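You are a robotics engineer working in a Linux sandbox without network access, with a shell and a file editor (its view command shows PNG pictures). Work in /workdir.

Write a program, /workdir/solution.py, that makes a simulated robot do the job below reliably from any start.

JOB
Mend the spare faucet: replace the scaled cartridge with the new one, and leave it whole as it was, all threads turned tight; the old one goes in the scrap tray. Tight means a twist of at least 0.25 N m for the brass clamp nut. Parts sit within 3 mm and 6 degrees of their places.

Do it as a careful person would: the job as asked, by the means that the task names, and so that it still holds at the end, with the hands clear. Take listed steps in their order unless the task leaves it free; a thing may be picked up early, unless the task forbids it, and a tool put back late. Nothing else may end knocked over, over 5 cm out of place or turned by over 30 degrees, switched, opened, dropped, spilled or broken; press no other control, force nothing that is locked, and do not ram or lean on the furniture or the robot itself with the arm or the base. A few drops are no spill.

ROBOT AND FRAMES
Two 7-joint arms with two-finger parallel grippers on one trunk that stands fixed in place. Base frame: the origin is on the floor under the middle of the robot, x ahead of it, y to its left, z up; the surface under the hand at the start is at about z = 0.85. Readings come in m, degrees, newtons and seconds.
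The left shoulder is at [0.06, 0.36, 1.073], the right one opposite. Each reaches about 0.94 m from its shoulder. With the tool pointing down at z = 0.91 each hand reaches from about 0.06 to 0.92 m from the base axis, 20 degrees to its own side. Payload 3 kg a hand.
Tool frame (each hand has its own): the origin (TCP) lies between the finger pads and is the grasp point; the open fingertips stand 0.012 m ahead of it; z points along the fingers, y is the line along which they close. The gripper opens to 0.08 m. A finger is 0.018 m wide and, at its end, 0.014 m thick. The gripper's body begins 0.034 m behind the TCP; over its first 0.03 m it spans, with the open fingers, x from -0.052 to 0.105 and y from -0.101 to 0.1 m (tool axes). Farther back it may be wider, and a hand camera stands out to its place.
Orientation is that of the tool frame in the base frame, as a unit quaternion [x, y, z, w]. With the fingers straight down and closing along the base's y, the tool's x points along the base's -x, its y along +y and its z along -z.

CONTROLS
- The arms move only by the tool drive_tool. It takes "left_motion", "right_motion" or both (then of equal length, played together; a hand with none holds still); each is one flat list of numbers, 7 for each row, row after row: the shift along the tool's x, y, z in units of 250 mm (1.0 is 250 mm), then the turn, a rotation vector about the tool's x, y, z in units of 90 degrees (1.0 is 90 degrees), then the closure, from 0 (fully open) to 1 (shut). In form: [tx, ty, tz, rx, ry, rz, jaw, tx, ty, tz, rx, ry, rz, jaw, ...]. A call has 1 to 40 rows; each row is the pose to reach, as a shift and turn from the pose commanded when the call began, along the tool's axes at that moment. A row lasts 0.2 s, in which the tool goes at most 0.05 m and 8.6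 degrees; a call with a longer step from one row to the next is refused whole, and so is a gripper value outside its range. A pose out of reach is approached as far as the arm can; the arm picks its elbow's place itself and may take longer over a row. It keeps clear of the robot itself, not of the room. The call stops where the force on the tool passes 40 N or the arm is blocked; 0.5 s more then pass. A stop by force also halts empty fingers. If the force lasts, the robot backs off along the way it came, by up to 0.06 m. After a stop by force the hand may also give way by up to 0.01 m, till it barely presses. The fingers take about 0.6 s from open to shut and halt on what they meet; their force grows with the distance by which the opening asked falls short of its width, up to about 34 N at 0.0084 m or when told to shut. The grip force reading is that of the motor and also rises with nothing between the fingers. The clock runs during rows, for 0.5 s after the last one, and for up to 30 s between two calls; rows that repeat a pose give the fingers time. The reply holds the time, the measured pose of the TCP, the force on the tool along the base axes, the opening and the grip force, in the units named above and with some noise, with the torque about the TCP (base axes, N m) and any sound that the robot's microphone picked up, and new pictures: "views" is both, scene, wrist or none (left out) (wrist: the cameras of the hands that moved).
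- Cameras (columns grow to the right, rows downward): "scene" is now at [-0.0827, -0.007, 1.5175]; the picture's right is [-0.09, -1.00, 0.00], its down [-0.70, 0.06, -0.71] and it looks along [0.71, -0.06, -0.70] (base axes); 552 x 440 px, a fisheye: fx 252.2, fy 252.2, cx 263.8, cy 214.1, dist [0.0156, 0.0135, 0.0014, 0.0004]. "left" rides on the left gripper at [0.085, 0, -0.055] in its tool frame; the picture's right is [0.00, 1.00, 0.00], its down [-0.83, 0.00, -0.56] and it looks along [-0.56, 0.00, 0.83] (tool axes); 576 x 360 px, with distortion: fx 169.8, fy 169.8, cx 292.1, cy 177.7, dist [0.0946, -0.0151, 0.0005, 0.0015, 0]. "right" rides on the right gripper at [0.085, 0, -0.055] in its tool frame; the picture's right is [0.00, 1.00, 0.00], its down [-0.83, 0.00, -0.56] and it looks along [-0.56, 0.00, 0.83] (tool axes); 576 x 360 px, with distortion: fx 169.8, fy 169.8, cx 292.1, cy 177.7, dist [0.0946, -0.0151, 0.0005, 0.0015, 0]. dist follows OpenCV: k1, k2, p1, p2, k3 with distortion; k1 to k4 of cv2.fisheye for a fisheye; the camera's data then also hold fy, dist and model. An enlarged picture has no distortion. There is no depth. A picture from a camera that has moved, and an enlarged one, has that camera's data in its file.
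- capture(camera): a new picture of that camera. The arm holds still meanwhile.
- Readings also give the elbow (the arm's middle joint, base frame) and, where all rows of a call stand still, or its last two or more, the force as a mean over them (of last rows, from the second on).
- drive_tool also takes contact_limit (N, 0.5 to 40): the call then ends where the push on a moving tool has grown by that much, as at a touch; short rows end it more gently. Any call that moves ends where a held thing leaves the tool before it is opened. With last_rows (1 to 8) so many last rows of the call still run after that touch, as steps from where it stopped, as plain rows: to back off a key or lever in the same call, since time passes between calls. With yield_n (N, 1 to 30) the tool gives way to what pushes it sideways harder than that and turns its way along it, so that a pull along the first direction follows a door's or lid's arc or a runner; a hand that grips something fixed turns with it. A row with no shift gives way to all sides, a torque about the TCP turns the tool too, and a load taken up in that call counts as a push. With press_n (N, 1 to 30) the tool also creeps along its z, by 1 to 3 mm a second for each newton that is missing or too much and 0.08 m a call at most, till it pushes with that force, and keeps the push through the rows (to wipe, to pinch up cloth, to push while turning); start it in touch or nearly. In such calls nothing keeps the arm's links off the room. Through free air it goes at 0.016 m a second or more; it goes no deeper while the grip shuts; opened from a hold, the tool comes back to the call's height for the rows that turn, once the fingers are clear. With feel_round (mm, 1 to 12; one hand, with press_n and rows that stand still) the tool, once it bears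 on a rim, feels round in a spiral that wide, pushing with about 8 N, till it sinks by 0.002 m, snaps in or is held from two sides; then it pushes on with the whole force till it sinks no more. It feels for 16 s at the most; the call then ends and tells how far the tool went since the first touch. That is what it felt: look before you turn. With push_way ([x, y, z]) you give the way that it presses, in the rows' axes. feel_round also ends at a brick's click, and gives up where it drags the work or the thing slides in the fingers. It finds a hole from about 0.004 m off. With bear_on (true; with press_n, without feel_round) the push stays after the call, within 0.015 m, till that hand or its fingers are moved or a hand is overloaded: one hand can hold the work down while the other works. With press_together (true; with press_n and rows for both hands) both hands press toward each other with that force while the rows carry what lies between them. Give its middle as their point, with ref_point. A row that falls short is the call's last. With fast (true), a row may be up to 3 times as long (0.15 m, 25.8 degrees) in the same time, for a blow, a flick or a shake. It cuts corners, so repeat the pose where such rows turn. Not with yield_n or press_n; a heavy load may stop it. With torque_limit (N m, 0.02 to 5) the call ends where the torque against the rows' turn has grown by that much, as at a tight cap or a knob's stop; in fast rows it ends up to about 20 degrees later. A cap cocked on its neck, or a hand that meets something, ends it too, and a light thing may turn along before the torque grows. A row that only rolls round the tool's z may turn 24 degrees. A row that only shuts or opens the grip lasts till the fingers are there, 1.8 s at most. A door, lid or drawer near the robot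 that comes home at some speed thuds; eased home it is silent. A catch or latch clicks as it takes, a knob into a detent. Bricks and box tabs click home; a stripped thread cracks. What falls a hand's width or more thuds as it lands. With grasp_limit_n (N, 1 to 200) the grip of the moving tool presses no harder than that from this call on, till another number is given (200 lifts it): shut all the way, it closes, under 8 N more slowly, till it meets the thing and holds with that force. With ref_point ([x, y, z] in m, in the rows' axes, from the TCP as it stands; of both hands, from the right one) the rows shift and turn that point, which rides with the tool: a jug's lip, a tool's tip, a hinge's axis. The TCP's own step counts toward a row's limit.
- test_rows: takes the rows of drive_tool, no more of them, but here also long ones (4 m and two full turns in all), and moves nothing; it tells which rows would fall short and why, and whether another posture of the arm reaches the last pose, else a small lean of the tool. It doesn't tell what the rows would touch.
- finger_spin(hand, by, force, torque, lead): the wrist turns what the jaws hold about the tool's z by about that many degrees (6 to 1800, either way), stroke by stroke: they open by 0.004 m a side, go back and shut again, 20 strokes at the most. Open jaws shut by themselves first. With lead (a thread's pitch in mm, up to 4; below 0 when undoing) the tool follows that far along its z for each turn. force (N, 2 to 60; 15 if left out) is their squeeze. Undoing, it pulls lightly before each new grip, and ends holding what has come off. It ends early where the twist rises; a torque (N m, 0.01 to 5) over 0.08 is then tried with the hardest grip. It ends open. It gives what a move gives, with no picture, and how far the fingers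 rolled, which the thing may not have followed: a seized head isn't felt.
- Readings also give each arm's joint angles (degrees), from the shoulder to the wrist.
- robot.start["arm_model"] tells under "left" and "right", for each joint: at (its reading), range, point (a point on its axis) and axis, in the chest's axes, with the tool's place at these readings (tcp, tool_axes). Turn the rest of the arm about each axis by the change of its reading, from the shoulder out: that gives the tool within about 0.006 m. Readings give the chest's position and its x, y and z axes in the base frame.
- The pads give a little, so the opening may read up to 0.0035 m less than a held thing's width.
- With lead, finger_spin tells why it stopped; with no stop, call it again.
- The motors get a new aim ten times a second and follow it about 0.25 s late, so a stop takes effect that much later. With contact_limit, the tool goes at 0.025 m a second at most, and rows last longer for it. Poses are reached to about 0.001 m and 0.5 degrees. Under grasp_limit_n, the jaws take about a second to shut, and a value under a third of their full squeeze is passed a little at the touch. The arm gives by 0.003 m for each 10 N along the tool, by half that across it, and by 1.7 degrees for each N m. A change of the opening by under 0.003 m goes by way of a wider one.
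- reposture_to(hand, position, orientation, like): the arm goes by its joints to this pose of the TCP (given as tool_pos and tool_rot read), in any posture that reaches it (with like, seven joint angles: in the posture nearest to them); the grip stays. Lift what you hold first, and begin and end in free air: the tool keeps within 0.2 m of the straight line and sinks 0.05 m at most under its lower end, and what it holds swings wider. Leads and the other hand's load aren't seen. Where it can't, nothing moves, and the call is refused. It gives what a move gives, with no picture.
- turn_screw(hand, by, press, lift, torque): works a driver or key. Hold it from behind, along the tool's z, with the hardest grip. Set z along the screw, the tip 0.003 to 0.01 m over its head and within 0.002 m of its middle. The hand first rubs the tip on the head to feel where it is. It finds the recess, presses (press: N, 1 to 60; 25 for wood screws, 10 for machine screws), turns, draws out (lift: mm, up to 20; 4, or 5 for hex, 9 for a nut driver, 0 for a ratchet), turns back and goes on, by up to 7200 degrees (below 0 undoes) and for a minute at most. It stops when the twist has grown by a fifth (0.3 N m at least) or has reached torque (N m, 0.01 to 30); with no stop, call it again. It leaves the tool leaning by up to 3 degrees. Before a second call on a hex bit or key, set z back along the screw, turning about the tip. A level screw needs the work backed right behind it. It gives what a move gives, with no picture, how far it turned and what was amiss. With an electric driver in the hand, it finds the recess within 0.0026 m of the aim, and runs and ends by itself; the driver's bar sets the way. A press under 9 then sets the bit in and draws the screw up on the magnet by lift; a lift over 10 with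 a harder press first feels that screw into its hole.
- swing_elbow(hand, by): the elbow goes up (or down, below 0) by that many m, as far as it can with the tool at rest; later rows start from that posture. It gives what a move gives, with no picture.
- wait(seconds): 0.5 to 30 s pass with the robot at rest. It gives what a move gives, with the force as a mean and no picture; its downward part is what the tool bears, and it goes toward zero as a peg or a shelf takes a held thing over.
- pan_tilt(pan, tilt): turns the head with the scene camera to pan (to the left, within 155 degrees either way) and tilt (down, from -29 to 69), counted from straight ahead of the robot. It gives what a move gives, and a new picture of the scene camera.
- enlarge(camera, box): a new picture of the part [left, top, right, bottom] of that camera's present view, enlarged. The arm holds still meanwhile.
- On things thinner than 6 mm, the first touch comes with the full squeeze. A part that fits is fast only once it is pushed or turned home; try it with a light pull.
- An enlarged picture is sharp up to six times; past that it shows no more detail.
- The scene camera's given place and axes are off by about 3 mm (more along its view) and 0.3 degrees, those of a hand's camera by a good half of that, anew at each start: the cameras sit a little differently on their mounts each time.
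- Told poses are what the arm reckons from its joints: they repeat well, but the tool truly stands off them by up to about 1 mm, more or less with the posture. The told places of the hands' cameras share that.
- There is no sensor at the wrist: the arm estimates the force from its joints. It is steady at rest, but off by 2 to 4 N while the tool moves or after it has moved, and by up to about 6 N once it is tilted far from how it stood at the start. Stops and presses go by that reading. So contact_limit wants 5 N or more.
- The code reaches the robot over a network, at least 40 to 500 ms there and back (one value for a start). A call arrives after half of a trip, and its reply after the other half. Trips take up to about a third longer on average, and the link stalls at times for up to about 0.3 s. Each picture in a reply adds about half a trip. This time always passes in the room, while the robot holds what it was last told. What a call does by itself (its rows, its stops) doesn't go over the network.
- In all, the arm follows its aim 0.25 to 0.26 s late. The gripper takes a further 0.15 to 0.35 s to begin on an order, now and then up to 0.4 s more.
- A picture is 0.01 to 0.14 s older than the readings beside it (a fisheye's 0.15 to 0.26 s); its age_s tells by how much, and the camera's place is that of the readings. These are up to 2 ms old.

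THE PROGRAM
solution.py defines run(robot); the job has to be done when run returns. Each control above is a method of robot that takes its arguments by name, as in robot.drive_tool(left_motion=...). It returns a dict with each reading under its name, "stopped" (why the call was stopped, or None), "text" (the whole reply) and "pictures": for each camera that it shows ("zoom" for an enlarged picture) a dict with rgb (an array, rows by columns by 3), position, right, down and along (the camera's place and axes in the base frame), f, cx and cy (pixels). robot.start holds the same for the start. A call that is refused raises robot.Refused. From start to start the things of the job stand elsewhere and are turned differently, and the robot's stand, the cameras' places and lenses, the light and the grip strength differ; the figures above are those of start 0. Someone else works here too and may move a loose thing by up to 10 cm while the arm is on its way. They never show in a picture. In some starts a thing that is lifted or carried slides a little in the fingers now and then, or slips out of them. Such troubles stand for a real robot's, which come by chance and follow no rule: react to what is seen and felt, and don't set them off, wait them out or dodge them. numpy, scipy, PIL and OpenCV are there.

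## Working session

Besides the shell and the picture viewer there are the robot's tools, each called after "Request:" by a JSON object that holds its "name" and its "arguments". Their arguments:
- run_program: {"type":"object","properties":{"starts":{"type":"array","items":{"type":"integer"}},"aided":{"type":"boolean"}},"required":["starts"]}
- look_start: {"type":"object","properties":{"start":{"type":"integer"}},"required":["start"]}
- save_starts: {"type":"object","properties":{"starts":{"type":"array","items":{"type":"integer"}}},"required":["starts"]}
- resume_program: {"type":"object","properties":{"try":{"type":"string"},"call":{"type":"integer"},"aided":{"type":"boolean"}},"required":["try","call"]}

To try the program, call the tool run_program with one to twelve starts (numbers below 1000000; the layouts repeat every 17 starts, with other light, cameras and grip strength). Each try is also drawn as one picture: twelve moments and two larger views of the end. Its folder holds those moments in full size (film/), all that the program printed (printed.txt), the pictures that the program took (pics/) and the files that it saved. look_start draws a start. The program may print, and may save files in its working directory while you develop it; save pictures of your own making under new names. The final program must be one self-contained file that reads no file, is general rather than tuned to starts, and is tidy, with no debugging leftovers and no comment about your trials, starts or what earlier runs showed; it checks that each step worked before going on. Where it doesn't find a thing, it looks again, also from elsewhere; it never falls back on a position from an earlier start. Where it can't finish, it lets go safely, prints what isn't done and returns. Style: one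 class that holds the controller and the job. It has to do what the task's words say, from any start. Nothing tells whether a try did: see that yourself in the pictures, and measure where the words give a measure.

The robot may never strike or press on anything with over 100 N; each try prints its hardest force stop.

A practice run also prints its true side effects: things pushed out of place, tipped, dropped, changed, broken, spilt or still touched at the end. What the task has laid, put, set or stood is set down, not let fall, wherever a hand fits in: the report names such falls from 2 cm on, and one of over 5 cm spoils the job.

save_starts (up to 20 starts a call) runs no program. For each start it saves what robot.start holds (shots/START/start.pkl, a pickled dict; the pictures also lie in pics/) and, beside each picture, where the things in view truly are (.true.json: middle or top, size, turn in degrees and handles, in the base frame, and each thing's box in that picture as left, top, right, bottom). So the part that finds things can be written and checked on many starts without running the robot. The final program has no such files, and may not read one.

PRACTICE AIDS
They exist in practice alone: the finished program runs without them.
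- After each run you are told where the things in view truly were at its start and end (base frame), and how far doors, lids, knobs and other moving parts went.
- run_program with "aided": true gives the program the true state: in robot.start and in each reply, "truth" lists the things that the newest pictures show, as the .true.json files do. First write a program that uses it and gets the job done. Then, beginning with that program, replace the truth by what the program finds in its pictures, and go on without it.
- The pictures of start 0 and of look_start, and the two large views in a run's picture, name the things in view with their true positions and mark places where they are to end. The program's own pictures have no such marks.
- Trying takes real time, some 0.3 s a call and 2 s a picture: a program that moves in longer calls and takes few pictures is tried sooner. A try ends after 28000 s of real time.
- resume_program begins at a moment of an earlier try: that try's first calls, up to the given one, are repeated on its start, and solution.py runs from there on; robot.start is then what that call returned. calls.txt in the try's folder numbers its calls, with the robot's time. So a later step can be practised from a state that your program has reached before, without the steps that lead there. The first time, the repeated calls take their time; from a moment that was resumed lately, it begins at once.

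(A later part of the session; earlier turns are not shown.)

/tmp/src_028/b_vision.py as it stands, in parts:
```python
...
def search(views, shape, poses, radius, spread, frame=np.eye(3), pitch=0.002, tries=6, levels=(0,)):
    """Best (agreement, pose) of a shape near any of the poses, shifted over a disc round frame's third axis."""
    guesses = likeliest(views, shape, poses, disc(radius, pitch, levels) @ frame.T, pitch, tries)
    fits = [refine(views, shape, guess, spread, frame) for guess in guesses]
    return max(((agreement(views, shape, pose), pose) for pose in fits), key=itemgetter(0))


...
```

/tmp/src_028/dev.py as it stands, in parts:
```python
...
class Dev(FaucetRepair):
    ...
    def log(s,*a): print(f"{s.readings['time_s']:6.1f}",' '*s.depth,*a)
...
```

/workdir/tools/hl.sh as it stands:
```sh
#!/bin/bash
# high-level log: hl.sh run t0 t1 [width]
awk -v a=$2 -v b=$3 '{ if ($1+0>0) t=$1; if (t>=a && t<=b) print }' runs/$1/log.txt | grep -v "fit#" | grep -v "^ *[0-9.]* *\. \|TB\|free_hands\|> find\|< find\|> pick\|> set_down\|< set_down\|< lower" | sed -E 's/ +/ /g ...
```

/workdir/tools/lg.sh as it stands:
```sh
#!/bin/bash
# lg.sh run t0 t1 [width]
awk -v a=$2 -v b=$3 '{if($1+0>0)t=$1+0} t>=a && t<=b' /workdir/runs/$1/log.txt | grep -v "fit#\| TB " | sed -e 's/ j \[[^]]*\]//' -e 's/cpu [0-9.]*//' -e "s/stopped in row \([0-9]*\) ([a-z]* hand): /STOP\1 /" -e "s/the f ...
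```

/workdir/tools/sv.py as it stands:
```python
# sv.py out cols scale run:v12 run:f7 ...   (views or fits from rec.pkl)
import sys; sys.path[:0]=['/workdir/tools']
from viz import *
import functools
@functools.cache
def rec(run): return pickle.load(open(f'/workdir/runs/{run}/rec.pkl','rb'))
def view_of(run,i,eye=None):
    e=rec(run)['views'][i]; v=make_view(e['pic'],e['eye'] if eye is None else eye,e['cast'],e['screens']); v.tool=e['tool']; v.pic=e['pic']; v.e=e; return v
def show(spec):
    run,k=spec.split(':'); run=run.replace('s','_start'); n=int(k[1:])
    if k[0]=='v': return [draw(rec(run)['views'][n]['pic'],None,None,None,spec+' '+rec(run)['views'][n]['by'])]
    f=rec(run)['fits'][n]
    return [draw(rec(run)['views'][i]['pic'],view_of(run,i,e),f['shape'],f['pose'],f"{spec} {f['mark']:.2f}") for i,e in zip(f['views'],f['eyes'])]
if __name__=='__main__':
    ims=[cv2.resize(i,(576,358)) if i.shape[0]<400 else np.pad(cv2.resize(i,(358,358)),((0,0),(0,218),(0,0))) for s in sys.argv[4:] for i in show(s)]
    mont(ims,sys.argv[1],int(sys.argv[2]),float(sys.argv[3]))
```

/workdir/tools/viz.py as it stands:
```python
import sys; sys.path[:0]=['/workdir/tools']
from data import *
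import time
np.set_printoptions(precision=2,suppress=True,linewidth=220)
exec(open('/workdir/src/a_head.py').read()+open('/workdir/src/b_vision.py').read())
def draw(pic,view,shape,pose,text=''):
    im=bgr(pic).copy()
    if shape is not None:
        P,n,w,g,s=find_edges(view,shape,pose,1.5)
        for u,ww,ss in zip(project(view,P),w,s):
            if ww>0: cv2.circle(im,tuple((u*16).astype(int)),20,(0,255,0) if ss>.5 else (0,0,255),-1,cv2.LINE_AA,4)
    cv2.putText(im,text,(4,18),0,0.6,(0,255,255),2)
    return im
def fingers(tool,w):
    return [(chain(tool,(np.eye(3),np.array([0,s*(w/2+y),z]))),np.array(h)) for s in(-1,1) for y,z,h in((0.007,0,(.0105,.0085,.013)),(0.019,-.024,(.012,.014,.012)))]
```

```bash
cd /workdir; tools/lg.sh 028_start205 215 450 210 | grep -v "suspects\|examine\|> find\|< find\|> pick\|set_down \|< lower" | sed -E 's/ Tz [-0-9.]+//; s/lever //' | awk '!/\. [0-9]+ (drive|repos)/ || /cl:/ || /drive l 1 /' | head -70
```

```text
 221.3 < confirm True TRUE [644. -30. 864.] tilt 90 yaw -29.0 z [0.841, 0.888]
 226.0 . 103 drive l 10 {cl: 8} [668.4 -53. 866.9] y142.2 t5.3 F [-0.4, 0.5, -0.4] w 0.0286 0.0 
 227.4 . 104 drive l 1 [668.4 -52.9 865.8] y142.2 t5.3 F [-0.5, 0.5, -0.3] w 0.0086 40.3 
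 229.8 . 105 drive l 7 {cl: 12} [669. -53. 896.9] y142.3 t5.2 F [0.1, -0.4, -2.2] w 0.0086 39.8 
 229.8 < in_hand True [-68.1 -15.1 6. ] lean 89.9@99 x@-170.8 
 229.8 < pick left TRUE [644. -30. 895.] tilt 90 yaw -28.0 z [0.872, 0.919]
 229.8 > lower left [632. -80. 850.] 320 56
 236.9 < in_hand True [-68.3 -14.8 7.2] lean 90.2@100 x@-170.0 
 240.3 . 109 drive l 10 {cl: 10} [578.7 -43.4 899.1] y-39.9 t34.2 F [-0.7, 0.4, -0.2] w 0.0086 40.6 
 243.3 . 110 drive l 19 {cl: 5} [578.9 -43.4 884.9] y-39.8 t34.2 F [-1.4, 0.4, 1.1] w 0.0086 39.6 STOP10 touch
 244.7 . 111 drive l 1 [578.9 -43.4 884.9] y-39.9 t34.3 F [-0.9, 0.4, -0.1] w 0.0264 0.2 
 259.8 hunt#35 v[40, 41] 0.58 [624.9 -79.4 868.2] lean 90.1@66 x@155.9
 277.6 hunt#37 v[42, 43] 0.56 [625.1 -79.7 868.1] lean 90.0@66 x@156.0
 296.9 hunt#38 v[44, 45] 0.51 [625.2 -79.6 867.5] lean 90.0@66 x@-23.9
 296.9 < plan_grasp cost=218.2 hand=left tool=[578.3 -30.7 867.9] lean 160.0@-30 x@146.6 opening=0.02905 width=0.0088 TRUE [603. -51. 864.] tilt 90 yaw 156.0 z [0.841, 0.888]
 315.0 < confirm True TRUE [603. -51. 864.] tilt 90 yaw 156.0 z [0.841, 0.888]
 319.6 . 132 drive l 10 {cl: 8} [577.5 -30.4 867.7] y-34.0 t19.9 F [0.3, -0.3, -0.1] w 0.029 0.0 
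 321.1 . 133 drive l 1 [577.5 -30.3 867.8] y-34.0 t20.0 F [0.3, -0.3, -0.3] w 0.0086 39.8 
 323.4 . 134 drive l 7 {cl: 12} [578.3 -30.3 897.9] y-34.0 t19.9 F [1.0, 0.1, -2.4] w 0.0086 40.2 
 323.4 hunt#41 v[47] 0.61 [612.2 -74.4 900. ] lean 95.8@59 x@152.8
 323.4 < in_hand True [-50.3 -17.8 15.6] lean 95.9@95 x@-173.7 
 323.4 < pick left TRUE [604. -51. 894.] tilt 90 yaw 156.0 z [0.871, 0.918]
 323.4 > lower left [644. -68. 850.] 300 56
 328.9 hunt#43 v[48] 0.72 [641.5 -63.6 911. ] lean 49.4@29 x@92.0
 328.9 < in_hand True [-45.3 -19.4 38.8] lean 89.3@91 x@180.0 
 333.0 . 138 drive l 4 {cl: 10} [605.9 -38.2 940.5] y-60.6 t33.4 F [0.8, -0.1, -1.2] w 0.0086 40.7 
 339.5 . 139 drive l 40 {cl: 5} [605.7 -37.9 891.4] y-60.3 t33.5 F [0.6, 0.5, 0.2] w 0.0086 39.8 STOP29 touch
 340.9 . 140 drive l 1 [605.7 -38. 891.4] y-60.3 t33.4 F [0.5, 0.3, -1.0] w 0.0264 0.1 
 356.3 hunt#44 v[51, 52] 0.52 [640.2 -81.5 868.2] lean 90.6@52 x@142.2
 374.9 hunt#45 v[53, 54] 0.59 [640.3 -81.5 867.9] lean 90.3@50 x@140.4
 374.9 < plan_grasp cost=196.8 hand=left tool=[608.2 -21.9 867.7] lean 160.0@-47 x@131.2 opening=0.02888 width=0.0088 TRUE [627. -48. 864.] tilt 90 yaw 140.0 z [0.841, 0.888]
 391.2 < confirm True TRUE [627. -48. 864.] tilt 90 yaw 140.0 z [0.841, 0.888]
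 395.9 . 157 drive l 10 {cl: 8} [608.3 -21.8 867.1] y-48.9 t19.8 F [0.1, 0.6, -1.1] w 0.0297 0.1 
 397.4 . 158 drive l 1 [608.3 -21.8 867.2] y-48.9 t19.8 F [-0.1, 0.2, -1.4] w 0.0086 39.9 
 399.8 . 159 drive l 7 {cl: 12} [608. -22.1 897.6] y-48.9 t19.6 F [0.3, -0.3, -2.2] w 0.0079 39.6 
 399.8 hunt#48 v[56] 0.74 [628. -74.2 878.6] lean 89.0@42 x@133.2
 399.8 < in_hand True [-42.9 -19.8 35.1] lean 89.7@91 x@-178.5 
 399.8 < pick left TRUE [626. -47. 883.] tilt 90 yaw 141.0 z [0.86, 0.906]
 399.8 > lower left [632. -80. 850.] 320 44
 405.5 < in_hand True [-46.7 -19.7 33.4] lean 89.7@91 x@-178.5 
 409.1 . 163 drive l 11 {cl: 10} [582.8 -67.4 913.6] y-40.0 t45.6 F [0.6, 0.6, 0.0] w 0.0079 40.0 
 412.5 . 164 drive l 17 {cl: 5} [582.9 -67.2 894.7] y-39.7 t45.8 F [0.7, 0.3, -0.3] w 0.0079 39.3 STOP13 touch
 413.9 . 165 drive l 1 [583. -67.2 894.7] y-39.9 t45.4 F [0.8, 0.5, -0.3] w 0.026 0.2 
 430.9 hunt#50 v[60, 61] 0.72 [626.2 -97.5 856.5] lean 22.6@114 x@138.5
 430.9 < plan_grasp cost=9.805 hand=left tool=[623.8 -92.1 873.5] lean 158.3@-67 x@-41.6 opening=0.05657 width=0.0357 TRUE [601. -71. 861.] tilt 21 yaw 139.0 z [0.826, 0.895]
```

```bash
cd /workdir; python3 - <<'E'
import re,glob,numpy as np
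P=r'\[\s*([-\d.]+)\s+([-\d.]+)\s+([-\d.]+)\s*\]'
rows=[]
for d in sorted(glob.glob('runs/02[478]_*')):
    L=open(d+'/log.txt').read().split('\n'); o=[]
    f=np.array(list(map(float,re.search(P,next(l for l in L if '< inspect lever' in l)).groups())))
    for i,l in enumerate(L):
        if 'INJECT' in l and i+1<len(L):
            p=np.array(list(map(float,re.search(P,next(x for x in L[i+1:] if ' drive' in x)).groups())))
            if p[2]>975 and np.hypot(*(p-f)[:2])>75: rows.append((round(p[2]-850),d[5:],l.split()[-1][:3],l.split()[0],(p-f)[:2].round().tolist()))
for r in sorted(rows)[::-1][:24]: print(*r)
E
```

```text
188 027_start34 car 2014.4 [-52.0, -76.0]
188 024_start24 car 358.8 [-5.0, -100.0]
182 027_start39 car 1166.3 [-80.0, -93.0]
173 027_start39 nut 934.7 [-77.0, -21.0]
173 024_start27 lev 2332.5 [-58.0, -50.0]
172 027_start39 nut 1583.3 [-93.0, -42.0]
168 024_start24 cov 187.9 [-65.0, -49.0]
165 028_start31 lev 845.1 [-58.0, -56.0]
164 027_start36 nut 2004.9 [-30.0, -78.0]
163 027_start38 car 713.1 [-17.0, -114.0]
163 024_start19 cov 223.4 [-29.0, -105.0]
162 027_start39 cov 223.9 [-79.0, -35.0]
161 028_start36 lev 379.2 [-75.0, -25.0]
159 024_start25 car 880.7 [-82.0, -13.0]
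158 027_start38 cov 260.7 [-86.0, -12.0]
157 027_start35 lev 2009.2 [-64.0, -52.0]
156 027_start31 car 643.7 [-41.0, -138.0]
155 028_start205 lev 747.4 [-88.0, -85.0]
154 027_start39 car 1394.2 [-46.0, -70.0]
154 027_start33 nut 1087.2 [-36.0, -155.0]
153 024_start26 nut 414.8 [10.0, 114.0]
152 027_start37 car 668.3 [-12.0, -237.0]
151 027_start35 nut 651.1 [-113.0, 54.0]
151 024_start30 car 681.1 [-96.0, -40.0]
```

```bash
cd /workdir; for r in 29 32 35; do t=$(grep "force on the tool passed\|force on the tool [^c]" runs/028_start$r/log.txt | head -1 | awk '{print $1}'); echo "== $r $t"; awk -v a=$(echo "$t-22"|bc) -v b=$t '{if($1+0>0)t=$1+0} t>=a && t<=b' runs/028_start$r/log.txt | grep -v "fit#\|free_hands" | sed -E 's/ +/ /g' | cut -c1-260 | tail -9; done
```

```text
== 29 719.1
 689.0 < find lever cpu 13.7 TRUE [459. 192. 866.] tilt 172 yaw -84.0 z [0.842, 0.889]
 689.0 < plan_grasp lever cost=515.2 hand=left tool=[455.5 222.6 867.9] lean 160.0@51 x@-129.4 opening=0.05041 width=None cpu 1.7 TRUE [459. 192. 866.] tilt 172 yaw -84.0 z [0.842, 0.889]
 708.8 . 270 drive l 15 [ 449.4 450.5 1220. ] y-44.8 t0.1 F [-2.6, 0.0, -2.4] Tz 0.11 w 0.05 0.0 j [41, -40, -38, 124, -24, 89, -35] 
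 710.0 . 271 repos l 0 {'hand': 'left', 'position': [0.4494, 0.4505, 1.22], 'orientation': [0.381, 0.925, 0.0, 0.001], 'like': [0.8, -10.3, -3.9, 102.8, -0.7, 87.4, -3.1]} [ 449.6 450.2 1220.1] y-44.9 t0.1 F [-1.4, 0.9, -0.9] Tz 0.16 w 0.05 0.0 j [37, -38, -36
 714.1 . 272 drive l 16 [441. 204.2 933.5] y50.9 t20.0 F [-3.2, -0.8, -1.1] Tz 0.02 w 0.05 0.1 j [19, -10, 7, 155, -32, 36, 104] 
 714.1 < confirm lever True cpu 0.2 TRUE [459. 192. 866.] tilt 172 yaw -84.0 z [0.842, 0.889]
 716.1 . 274 drive l 2 [446.8 211.9 905.8] y51.8 t20.0 F [-2.3, -0.2, 0.6] Tz 0.16 w 0.05 0.1 j [17, -5, 7, 154, -37, 32, 108] 
 719.1 . 275 drive l 10 {'contact_limit': 8} [454.3 221.7 870.4] y51.8 t19.9 F [-2.3, 0.4, 0.8] Tz 0.06 w 0.05 0.1 j [15, 1, 6, 153, -46, 27, 114] stopped in row 10 (left hand): the force on the tool passed its limit at 40 N (the readings are from after the
stopped in row 10 (left hand): the force on the tool passed its limit at 40 N (the readings are from after the stop); the commanded pose is now the measured one; taking the step up again
== 32 198.9
 188.4 > set_down left
 188.4 < plan_set_down ([536. -56. 850.], 280, 44) cpu 0.0 
 188.4 > lower left [536. -56. 850.] 280 44
 191.6 . 98 drive l 12 [507.1 -1.9 961.7] y-80.0 t43.6 F [-0.8, -1.3, 0.7] Tz -0.21 w 0.0085 40.4 j [37, 10, 9, 128, -68, 45, 18] 
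 191.6 hunt#28 v[36] 0.73 [527. -42.8 913.3] lean 50.3@10 x@106.2
 191.6 < in_hand True [-49.4 -21.2 38.6] lean 93.4@92 x@-178.2 cpu 1.9 
 196.2 . 100 drive l 9 {'contact_limit': 10} [501.5 -14.3 918.4] y-80.4 t49.2 F [-0.9, -0.8, -0.1] Tz -0.07 w 0.0085 39.8 j [39, 15, 8, 129, -85, 43, 37] 
 198.9 . 101 drive l 16 {'contact_limit': 5} [501.2 -14.5 898.5] y-80.4 t48.8 F [0.0, -0.6, 0.1] Tz -0.11 w 0.0085 40.5 j [39, 18, 8, 128, -87, 42, 39] stopped in row 11 (left hand): the force on the tool passed its limit at 40 N (the readings are from after t
stopped in row 11 (left hand): the force on the tool passed its limit at 40 N (the readings are from after the stop); the commanded pose is now the measured one; taking the step up again
== 35 1098.9
1090.0 < plan_set_down ([644. -68. 850.], 220, 90) cpu 0.0 
1090.0 > lower left [644. -68. 850.] 220 90
1094.7 . 485 drive l 19 [637.3 -73.3 994.7] y-140.0 t89.0 F [1.9, 0.5, -3.4] Tz 0.22 w 0.0357 34.6 j [56, 42, -3, 90, -90, 85, -41] 
1094.7 < in_hand True [ 0.1 -0.4 -8.4] lean 179.1@69 x@-0.8 cpu 0.1 
1098.9 . 487 drive l 23 {'contact_limit': 10} [635.6 -65. 914.1] y-140.7 t58.7 F [0.8, -3.7, -1.3] Tz 0.31 w 0.0357 34.5 j [-12, 50, 49, 98, -159, 10, 24] stopped in row 18 (left hand): the force on the tool passed its limit at 40 N (the readings are from afte
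stopped in row 18 (left hand): the force on the tool passed its limit at 40 N (the readings are from after the stop); the commanded pose is now the measured one; taking the step up again
1098.9 > set_down left
1098.9 < plan_set_down ([632. -92. 850.], 60, 180) cpu 0.0 
1098.9 > lower left [632. -92. 850.] 60 180bash: bc: command not found
bash: bc: command not found
bash: bc: command not found
```

```bash
cd /workdir; python3 - <<'E'
import re,glob,numpy as np
for d in sorted(glob.glob('runs/02[78]_*')):
    L=open(d+'/log.txt').read().split('\n'); o=[]
    for i,l in enumerate(L):
        if 'INJECT' in l:
            dr=[x for x in L[i+1:i+9] if ' drive' in x][:3]
            w=float(re.search(r' w (\S+)',dr[0])[1])
            o.append(l.split()[-1][:3]+':'+f"{float(dr[0].split()[0])-float(l.split()[0]):.1f}"+''.join(('T' if 'thud' in x else '-')+('L' if 'left the tool' in x else '') for x in dr))
    print(d[5:],*o)
E
grep -h -A6 INJECT runs/028_start31/log.txt | sed -E 's/ +/ /g; s/ j \[[^]]*\]//' | cut -c1-170 | head -16
```

```text
027_start31 lev:1.9--- cov:2.0T-- nut:1.7T-- car:1.9T-- car:1.8--- nut:2.0T-- cov:2.0--- lev:2.0T--
027_start32 lev:1.4T-- cov:1.5T-- nut:1.5--- car:1.5--- car:1.5--- nut:1.4--- cov:1.6T-- lev:1.4T--
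027_start33 lev:2.0--- cov:1.9T-- nut:2.0--- car:1.8T-- car:2.0T-- nut:2.0T-- cov:2.0T-- lev:2.1---
027_start34 lev:1.8T-- cov:1.7--- nut:1.8T-- car:1.9T-- car:2.0--- nut:1.9--- cov:1.9TT- lev:1.9---
027_start35 lev:1.6T-- cov:1.4T-- nut:1.5T-- car:1.6--- car:1.6-T- nut:1.4--- cov:1.4--- lev:1.6T--
027_start36 lev:1.4--- cov:1.6T-- nut:1.4--- car:1.6--- car:1.5--- nut:1.5--- cov:1.5---
027_start37 lev:1.6--- cov:1.6--- nut:1.5--- car:1.4--- car:1.3--- nut:1.5--- cov:1.4--- lev:1.5---
027_start38 lev:1.4T-- cov:1.6T-- nut:1.5T-- car:1.6T-- car:1.6--- nut:1.6--- cov:1.5T--
027_start39 lev:1.6T-- cov:1.6TT- nut:1.6T-- car:2.0T-- car:1.8--- nut:1.6TT- lev:1.6---
027_start40 lev:1.4---
028_start205 lev:1.9--- lev:1.6--- lev:1.8T-- lev:1.8T-- lev:1.8--- lev:1.7---
028_start27 lev:1.6T--
028_start29 lev:1.9--- lev:2.0T-- lev:2.3--- lev:1.9---
028_start31 lev:1.8--- lev:2.0T-- lev:2.0T-- lev:2.0T-- lev:2.0T-- lev:2.0---
028_start32 lev:1.3--- lev:1.5--- lev:1.6--- lev:1.3-T- lev:1.6--- lev:1.3---
028_start34 lev:1.9T-- lev:1.9--- lev:1.9---
028_start35 lev:1.5T-- lev:1.3T-- lev:1.5--- lev:1.4--- lev:1.5T-- lev:1.4---
028_start36 lev:1.5--- lev:1.6--- lev:1.5T-- lev:1.4T-- lev:1.4-T-
 108.2 INJECT lever
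 110.0 . 54 drive l 3 [524.2 4.1 942.4] y-100.2 t7.5 F [0.0, 1.3, 0.1] Tz 0.06 w 0.0475 0.1 
 111.4 . 55 drive l 2 [524.4 4.1 982.5] y-100.2 t7.5 F [1.4, 1.9, -0.4] Tz 0.0 w 0.0475 0.0 
 113.3 . 56 drive l 1 [524.4 4.1 982.3] y-100.2 t7.5 F [0.7, 0.9, -1.2] Tz 0.03 w 0.0 25.4 
the lever slipped out of the fingers; taking the step up again
 113.3 > free_hands <bound method traced.<locals>.f of <<run_path>.Dev object at 0x7fe33cecdd30>>
 113.3 < free_hands cpu 0.0 
--
 307.7 INJECT lever
 309.7 . 121 drive l 3 [580. 74.7 999.9] y-141.6 t12.2 F [-0.3, 1.1, -1.9] Tz 0.03 w 0.0475 0.0 heard: thud
 310.9 . 122 drive l 1 [ 580.7 75.4 1039.2] y-141.6 t12.1 F [-1.3, 1.9, -0.1] Tz 0.07 w 0.0475 0.0 
 313.3 . 123 drive l 1 [ 580.5 75.1 1039.2] y-141.6 t12.2 F [-1.7, 1.1, -0.9] Tz 0.09 w 0.0 25.3 
the lever slipped out of the fingers; taking the step up again
 313.3 > free_hands <bound method traced.<locals>.f of <<run_path>.Dev object at 0x7fe33cecdd30>>
 313.3 < free_hands cpu 0.0 
--
```

```bash
cd /workdir; for r in 027_start37 028_start31 028_start36; do echo == $r; grep "thud\|MOVED\|INJECT" runs/$r/log.txt | sed -E 's/ +/ /g; s/ j \[[^]]*\]//; s/ F \[[^]]*\]//' | cut -c1-130; done; tail -3 runs/028_start31/calls.txt
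```

```text
== 027_start37
 80.4 INJECT lever
 82.0 MOVED cartridge [0.524, 0.14, 0.88] 0 -> [0.446, 0.078, 0.863] 90
 83.5 MOVED cartridge [0.446, 0.078, 0.863] 90 -> [0.409, 0.013, 0.863] 90
 223.6 MOVED faucet lever [0.485, 0.112, 0.877] 14 -> [0.477, 0.109, 0.866] 0
 303.0 INJECT chrome cover
 506.3 INJECT clamp nut
 668.3 INJECT scaled cartridge
 783.4 INJECT new cartridge
 903.9 INJECT clamp nut
 905.4 MOVED scaled cartridge [0.669, -0.142, 0.884] 0 -> [0.669, -0.147, 0.884] 0
 905.4 MOVED scrap tray [0.67, -0.141, 0.865] 0 -> [0.671, -0.148, 0.865] 0
 964.5 MOVED brass clamp nut [0.413, 0.079, 0.87] 90 -> [0.42, 0.087, 0.871] 90
1122.1 INJECT chrome cover
1223.0 . 613 drive l 15 [422.7 89.7 947.8] y33.8 t20.2 Tz 0.18 w 0.0 21.9 stopped in row 7 (left hand): the held thing left the to
1555.4 INJECT lever
== 028_start31
 108.2 INJECT lever
 307.7 INJECT lever
 309.7 . 121 drive l 3 [580. 74.7 999.9] y-141.6 t12.2 Tz 0.03 w 0.0475 0.0 heard: thud
 390.9 MOVED faucet lever [0.471, -0.056, 0.884] 30 -> [0.486, -0.07, 0.861] 21
 484.2 INJECT lever
 486.2 MOVED cartridge [0.465, 0.066, 0.88] 0 -> [0.368, 0.052, 0.88] 0
 486.2 . 193 drive l 3 [571.4 64.8 990.2] y-92.9 t16.1 Tz 0.1 w 0.0475 0.0 heard: thud
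 626.4 MOVED faucet lever [0.498, -0.011, 0.867] 129 -> [0.486, -0.001, 0.863] 176
 763.9 MOVED faucet lever [0.438, -0.025, 0.878] 16 -> [0.426, -0.025, 0.861] 21
 845.1 INJECT lever
 847.1 . 318 drive l 3 [ 574.3 84. 1014.7] y-127.8 t19.7 Tz 0.18 w 0.0475 0.0 heard: thud
 913.1 MOVED faucet lever [0.566, 0.054, 0.879] 45 -> [0.569, 0.051, 0.879] 45
1025.5 INJECT lever
1027.5 . 392 drive l 3 [ 602.4 123.8 1047.5] y-82.3 t8.1 Tz 0.15 w 0.0475 0.1 heard: thud
1114.6 MOVED faucet lever [0.472, -0.026, 0.894] 90 -> [0.439, -0.003, 0.865] 90
1257.3 INJECT lever
== 028_start36
 83.3 INJECT lever
 212.2 INJECT lever
 284.4 MOVED faucet lever [0.509, 0.031, 0.861] 21 -> [0.516, 0.029, 0.861] 20
 379.2 INJECT lever
 380.7 . 197 drive l 3 [ 549.5 67.8 1011.2] y-111.2 t18.0 Tz -0.05 w 0.0475 0.0 heard: thud
 566.0 INJECT lever
 567.4 . 279 drive l 3 [500.3 19.6 982.5] y-132.9 t15.3 Tz 0.0 w 0.0475 0.1 heard: thud
 677.0 INJECT lever
 679.1 . 343 drive l 1 [ 498.3 40.4 1002.1] y-117.4 t6.0 Tz -0.03 w 0.0475 0.0 heard: thud
573 1544.0 s enlarge
574 1546.2 s drive_tool
575 1551.5 s drive_tool
```

```bash
cd /workdir; printf 'def run(robot):\n    robot.wait(seconds=1)\n' > solution.py; awk '$2>384 && $2<390 || $2>553 && $2<562' runs/028_start36/calls.txt
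```

```text
200 385.3 s drive_tool
201 385.3 s enlarge
202 386.9 s drive_tool
203 387.0 s enlarge
204 388.6 s drive_tool
268 553.8 s drive_tool
269 555.1 s drive_tool
270 555.2 s enlarge
271 556.6 s drive_tool
272 556.7 s enlarge
273 557.9 s drive_tool
274 560.4 s drive_tool
```

Request:
{"name": "resume_program", "arguments": {"try": "028_start36", "call": 201, "aided": true}}

```text
start 36: the program ran to its end; ended at 387 s after 1 calls; force stops 0; side effects: none; picture: runs/029_start36/film.png
truly, at the start (base frame, m): faucet body middle [0.616, 0.058, 0.907], turned -105.0 degrees; cartridge middle [0.472, -0.066, 0.88], turned -41.0 degrees; chrome cover middle [0.626, 0.093, 0.975], turned -105.0 degrees; faucet lever middle [0.618, 0.063, 1.009], turned -105.0 degrees; spare scrap top [0.67, -0.24, 0.854], turned -90.0 degrees; scrap tray middle [0.67, -0.24, 0.865], turned -90.0 degrees; side plate middle [0.475, -0.28, 0.86], turned -90.0 degrees; faucet leaflet middle [0.898, -0.106, 0.983], turned -85.0 degrees
truly, at the end (base frame, m): faucet body middle [0.616, 0.058, 0.907], turned -105.0 degrees; cartridge middle [0.472, -0.066, 0.88], turned -41.0 degrees; brass clamp nut middle [0.626, 0.093, 0.972], turned -105.0 degrees; chrome cover middle [0.626, 0.093, 0.975], turned -105.0 degrees; faucet lever middle [0.442, 0.006, 0.864], turned -37.0 degrees; scaled cartridge middle [0.626, 0.093, 0.977], turned -105.0 degrees; spare scrap top [0.67, -0.24, 0.854], turned -90.0 degrees; spares pad middle [0.439, 0.13, 0.853], turned -90.0 degrees; faucet leaflet middle [0.898, -0.106, 0.983], turned -85.0 degrees; side plate middle [0.475, -0.28, 0.86], turned -90.0 degrees; scrap tray middle [0.67, -0.24, 0.865],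 turned -90.0 degrees; dish rack middle [0.59, -0.68, 0.913], turned -90.0 degrees
```

Request:
{"name": "resume_program", "arguments": {"try": "028_start36", "call": 273, "aided": true}}

```text
start 36: the program ran to its end; ended at 559 s after 1 calls; force stops 0; side effects: none; picture: runs/030_start36/film.png
truly, at the start (base frame, m): faucet body middle [0.616, 0.058, 0.907], turned -105.0 degrees; cartridge middle [0.472, -0.066, 0.88], turned -41.0 degrees; chrome cover middle [0.626, 0.093, 0.975], turned -105.0 degrees; faucet lever middle [0.618, 0.063, 1.009], turned -105.0 degrees; spare scrap top [0.67, -0.24, 0.854], turned -90.0 degrees; scrap tray middle [0.67, -0.24, 0.865], turned -90.0 degrees; side plate middle [0.475, -0.28, 0.86], turned -90.0 degrees; faucet leaflet middle [0.898, -0.106, 0.983], turned -85.0 degrees
truly, at the end (base frame, m): faucet body middle [0.616, 0.058, 0.907], turned -105.0 degrees; cartridge middle [0.472, -0.066, 0.88], turned -41.0 degrees; chrome cover middle [0.626, 0.093, 0.975], turned -105.0 degrees; faucet lever middle [0.44, -0.005, 0.866], turned -139.0 degrees; scaled cartridge middle [0.626, 0.093, 0.977], turned -105.0 degrees; spare scrap top [0.67, -0.24, 0.854], turned -90.0 degrees; spares pad middle [0.439, 0.13, 0.853], turned -90.0 degrees; side plate middle [0.475, -0.28, 0.86], turned -90.0 degrees; scrap tray middle [0.67, -0.24, 0.865], turned -90.0 degrees; dish rack middle [0.59, -0.68, 0.913], turned -90.0 degrees; faucet leaflet middle [0.898, -0.106, 0.983], turned -85.0 degrees
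```

```bash
cd /workdir; h(){ tools/hl.sh $1 $2 $3 200 | grep "hunt#\|plan_grasp\|taking\|MOVED\|> lower\|INJECT" | sed 's/lever //; s/opening=//' | head -$4; echo; }; h 028_start27 95 190 7; h 028_start34 596 700 7; h 028_start29 646 800 10; h 028_start32 1773 2140 30
```

```text
 95.1 INJECT lever
the slipped out of the fingers; taking the step up again
 107.1 hunt#19 v[21, 22] 0.41 [ 745.8 35.7 1008.9] lean 89.5@-153 x@-63.4
 133.2 hunt#20 v[25, 26] 0.84 [667.3 -73.7 877. ] lean 175.4@-59 x@-61.5
 133.2 < plan_grasp TRUE [ 684. -102. 863.] tilt 176 yaw -61.0
no hand could get at the lever; taking the step up again
 155.1 hunt#25 v[27, 28] 0.39 [ 745.4 35.8 1008.9] lean 90.2@-153 x@-63.3

 596.6 INJECT lever
the slipped out of the fingers; taking the step up again
 608.8 hunt#76 v[83, 84] 0.36 [ 675. 85.4 1018.6] lean 109.4@5 x@-88.1
 634.4 hunt#77 v[87, 88] 0.73 [656.4 36.7 882. ] lean 21.4@-58 x@-84.7
 634.4 < plan_grasp TRUE [663. 3. 887.] tilt 21 yaw -84.0
 634.4 < plan_grasp TRUE [663. 3. 887.] tilt 21 yaw -84.0
no hand could get at the lever; taking the step up again

 646.6 INJECT lever
the slipped out of the fingers; taking the step up again
 660.2 hunt#80 v[83, 84] 0.39 [ 542.6 199. 1008.3] lean 92.6@1 x@-87.9
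 689.0 hunt#82 v[87, 88] 0.84 [455.7 224.6 878.3] lean 172.7@-94 x@-84.4
 689.0 < plan_grasp cost=515.2 hand=left tool=[455.5 222.6 867.9] lean 160.0@51 x@-129.4 0.05041 width=None TRUE [459. 192. 866.] tilt 172 yaw -84.0
stopped in row 10 (left hand): the force on the tool passed its limit at 40 N (the readings are from after the stop); the commanded pose is now the measured one; taking the step up again
 732.1 hunt#88 v[90, 91] 0.33 [ 575.9 205.8 1000.5] lean 67.4@-159 x@-80.7
 759.1 hunt#90 v[94, 95] 0.81 [455.8 224.4 877.8] lean 172.5@-98 x@-83.0
 786.5 hunt#92 v[98, 99] 0.77 [425.6 194.6 856.2] lean 0.1@117 x@0.0
 786.5 < plan_grasp cost=648.2 hand=left tool=[455.6 222.4 867.4] lean 160.0@52 x@-128.0 0.05042 width=None TRUE [459. 192. 866.] tilt 172 yaw -84.0

1773.3 INJECT lever
the slipped out of the fingers; taking the step up again
1783.9 hunt#214 v[257, 258] 0.34 [604.3 156.3 995.2] lean 14.2@-109 x@-67.0
1806.5 hunt#215 v[261, 262] 0.79 [515.6 37.4 855.6] lean 20.6@-113 x@-136.9
1806.5 < plan_grasp cost=7.991 hand=left tool=[513.5 32.4 873. ] lean 158.6@66 x@43.0 0.05651 width=0.0357 TRUE [492. 13. 861.] tilt 21 yaw -136.0
1862.7 hunt#229 v[271] 0.40 [ 626.3 145.3 1008.2] lean 36.2@133 x@-101.5
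the slipped out of the fingers; taking the step up again
1870.8 hunt#234 v[272, 273] 0.41 [604.6 155.2 996.9] lean 12.1@-130 x@-78.3
1893.2 hunt#235 v[276, 277] 0.89 [742.8 151.8 877. ] lean 175.9@98 x@104.4
1893.2 < plan_grasp cost=484.6 hand=left tool=[728.9 206.7 865. ] lean 180.0@0 x@134.4 0.05213 width=None TRUE [735. 184. 863.] tilt 176 yaw 104.0
the fingers met something on their way in; taking the step up again
1919.5 hunt#241 v[279, 280] 0.35 [606.4 155.1 997.6] lean 16.0@-136 x@56.7
1942.1 hunt#242 v[283, 284] 0.89 [743.5 152.1 876.7] lean 175.4@119 x@104.1
1942.1 < plan_grasp cost=608.2 hand=left tool=[729.2 206.9 864.5] lean 180.0@0 x@149.1 0.06442 width=None TRUE [735. 184. 863.] tilt 176 yaw 104.0
1964.9 MOVED faucet [0.735, 0.184, 0.863] 176 -> [0.751, 0.193, 0.863] 176
1964.9 MOVED faucet leaflet [0.89, 0.037, 0.983] 0 -> [0.907, 0.04, 0.983] 0
1966.9 hunt#245 v[286] 0.52 [777.1 175.3 887.1] lean 157.2@153 x@146.2
1966.9 > lower left [524. -44. 850.] 300 110
1972.9 hunt#247 v[287] 0.52 [551.8 -43. 921.6] lean 85.0@92 x@-170.5
1997.9 hunt#248 v[290, 291] 0.84 [554.6 -34.6 877.5] lean 176.7@138 x@125.8
1997.9 < plan_grasp cost=243.7 hand=left tool=[553.9 -34. 869. ] lean 150.0@113 x@110.1 0.05608 width=0.0357 TRUE [536. -8. 863.] tilt 176 yaw 127.0
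2022.4 > lower left [512. 76. 850.] 60 90
2056.5 hunt#252 v[297, 298] 0.86 [447.4 102. 878.9] lean 165.5@85 x@7.9
2056.5 < plan_grasp cost=392.7 hand=left tool=[447.7 105.8 867.5] lean 160.0@38 x@37.9 0.06052 width=None TRUE [479. 111. 865.] tilt 165 yaw 9.0
the fingers met something on their way in; taking the step up again
2089.8 hunt#258 v[300, 301] 0.38 [ 593.2 148.6 1006.5] lean 93.3@20 x@-70.0
2113.1 hunt#259 v[304, 305] 0.87 [447.2 101.7 878. ] lean 166.1@81 x@8.3
2113.1 < plan_grasp cost=403.5 hand=left tool=[447.8 105.3 867.4] lean 160.0@-22 x@158.3 0.06166 width=None TRUE [479. 111. 865.] tilt 165 yaw 9.0
the fingers met something on their way in; taking the step up again
```

```bash
cd /workdir; cp good_025.py.txt solution.py; python3 - <<'E'
import re,glob,numpy as np
P=r'\[\s*([-\d.]+)\s+([-\d.]+)\s+([-\d.]+)\s*\]'
g=lambda l,p='':np.array(list(map(float,re.search(p+P,l).groups())))
for d in sorted(glob.glob('runs/02[14678]_*')):
    L=open(d+'/log.txt').read().split('\n'); o=[]
    for i,l in enumerate(L):
        if '< plan_grasp' in l and 'tool=' in l: t=g(l,'tool='); nm=l.split()[3][:3]; w=re.search(r'width=(\S+)',l)[1]
        if l.startswith('the fingers met'): o.append(f"{nm}@{L[i-1].split()[0]}/{w}:{(g(L[i-1])-t)[2]:.0f}")
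    if o: print(d[5:],*o)
E
python3 tools/sv.py v/a.png 3 1 028s27:v23 028s27:v25 028s27:v26 028s34:v87 028s34:v88 028s29:v87
```

```text
024_start24 cla@1060.3/0.041:18 cla@1094.2/0.041:18 lev@1621.3/0.0088:6
024_start25 sca@665.7/0.0248:5 sca@738.9/0.0097:6 sca@793.8/0.0248:5 new@918.1/0.0097:5 lev@1459.6/None:17
024_start27 lev@171.2/0.0088:11 lev@525.6/0.0088:5 chr@783.6/0.0488:4
024_start29 sca@577.0/None:14 sca@618.1/None:11 sca@661.4/None:14 sca@704.4/None:12 lev@1610.6/0.0088:11
024_start30 cla@420.8/0.041:3
027_start32 cla@1195.5/0.029:6
027_start33 sca@684.6/None:18 sca@752.4/None:22 sca@819.8/None:22 sca@886.6/None:22 lev@1964.8/0.0357:21 lev@2034.0/0.0357:21 lev@2197.8/0.0357:20
027_start34 lev@806.9/0.026:7
027_start35 sca@896.0/0.0097:8 sca@942.0/0.0248:7 sca@990.3/0.0248:7 sca@1046.1/None:3 cla@1478.1/0.041:3 chr@1753.2/0.0488:8 chr@1791.1/0.0488:3 chr@1842.5/0.0488:6 chr@1907.5/0.0488:3
028_start29 lev@802.7/None:3 lev@887.4/None:3 lev@971.0/None:3
028_start32 lev@939.5/0.0357:5 lev@1912.1/None:7 lev@2081.2/None:4 lev@2138.9/None:3
028_start35 lev@193.5/0.0088:7 lev@468.3/0.0088:3 lev@1037.2/0.0357:3
```

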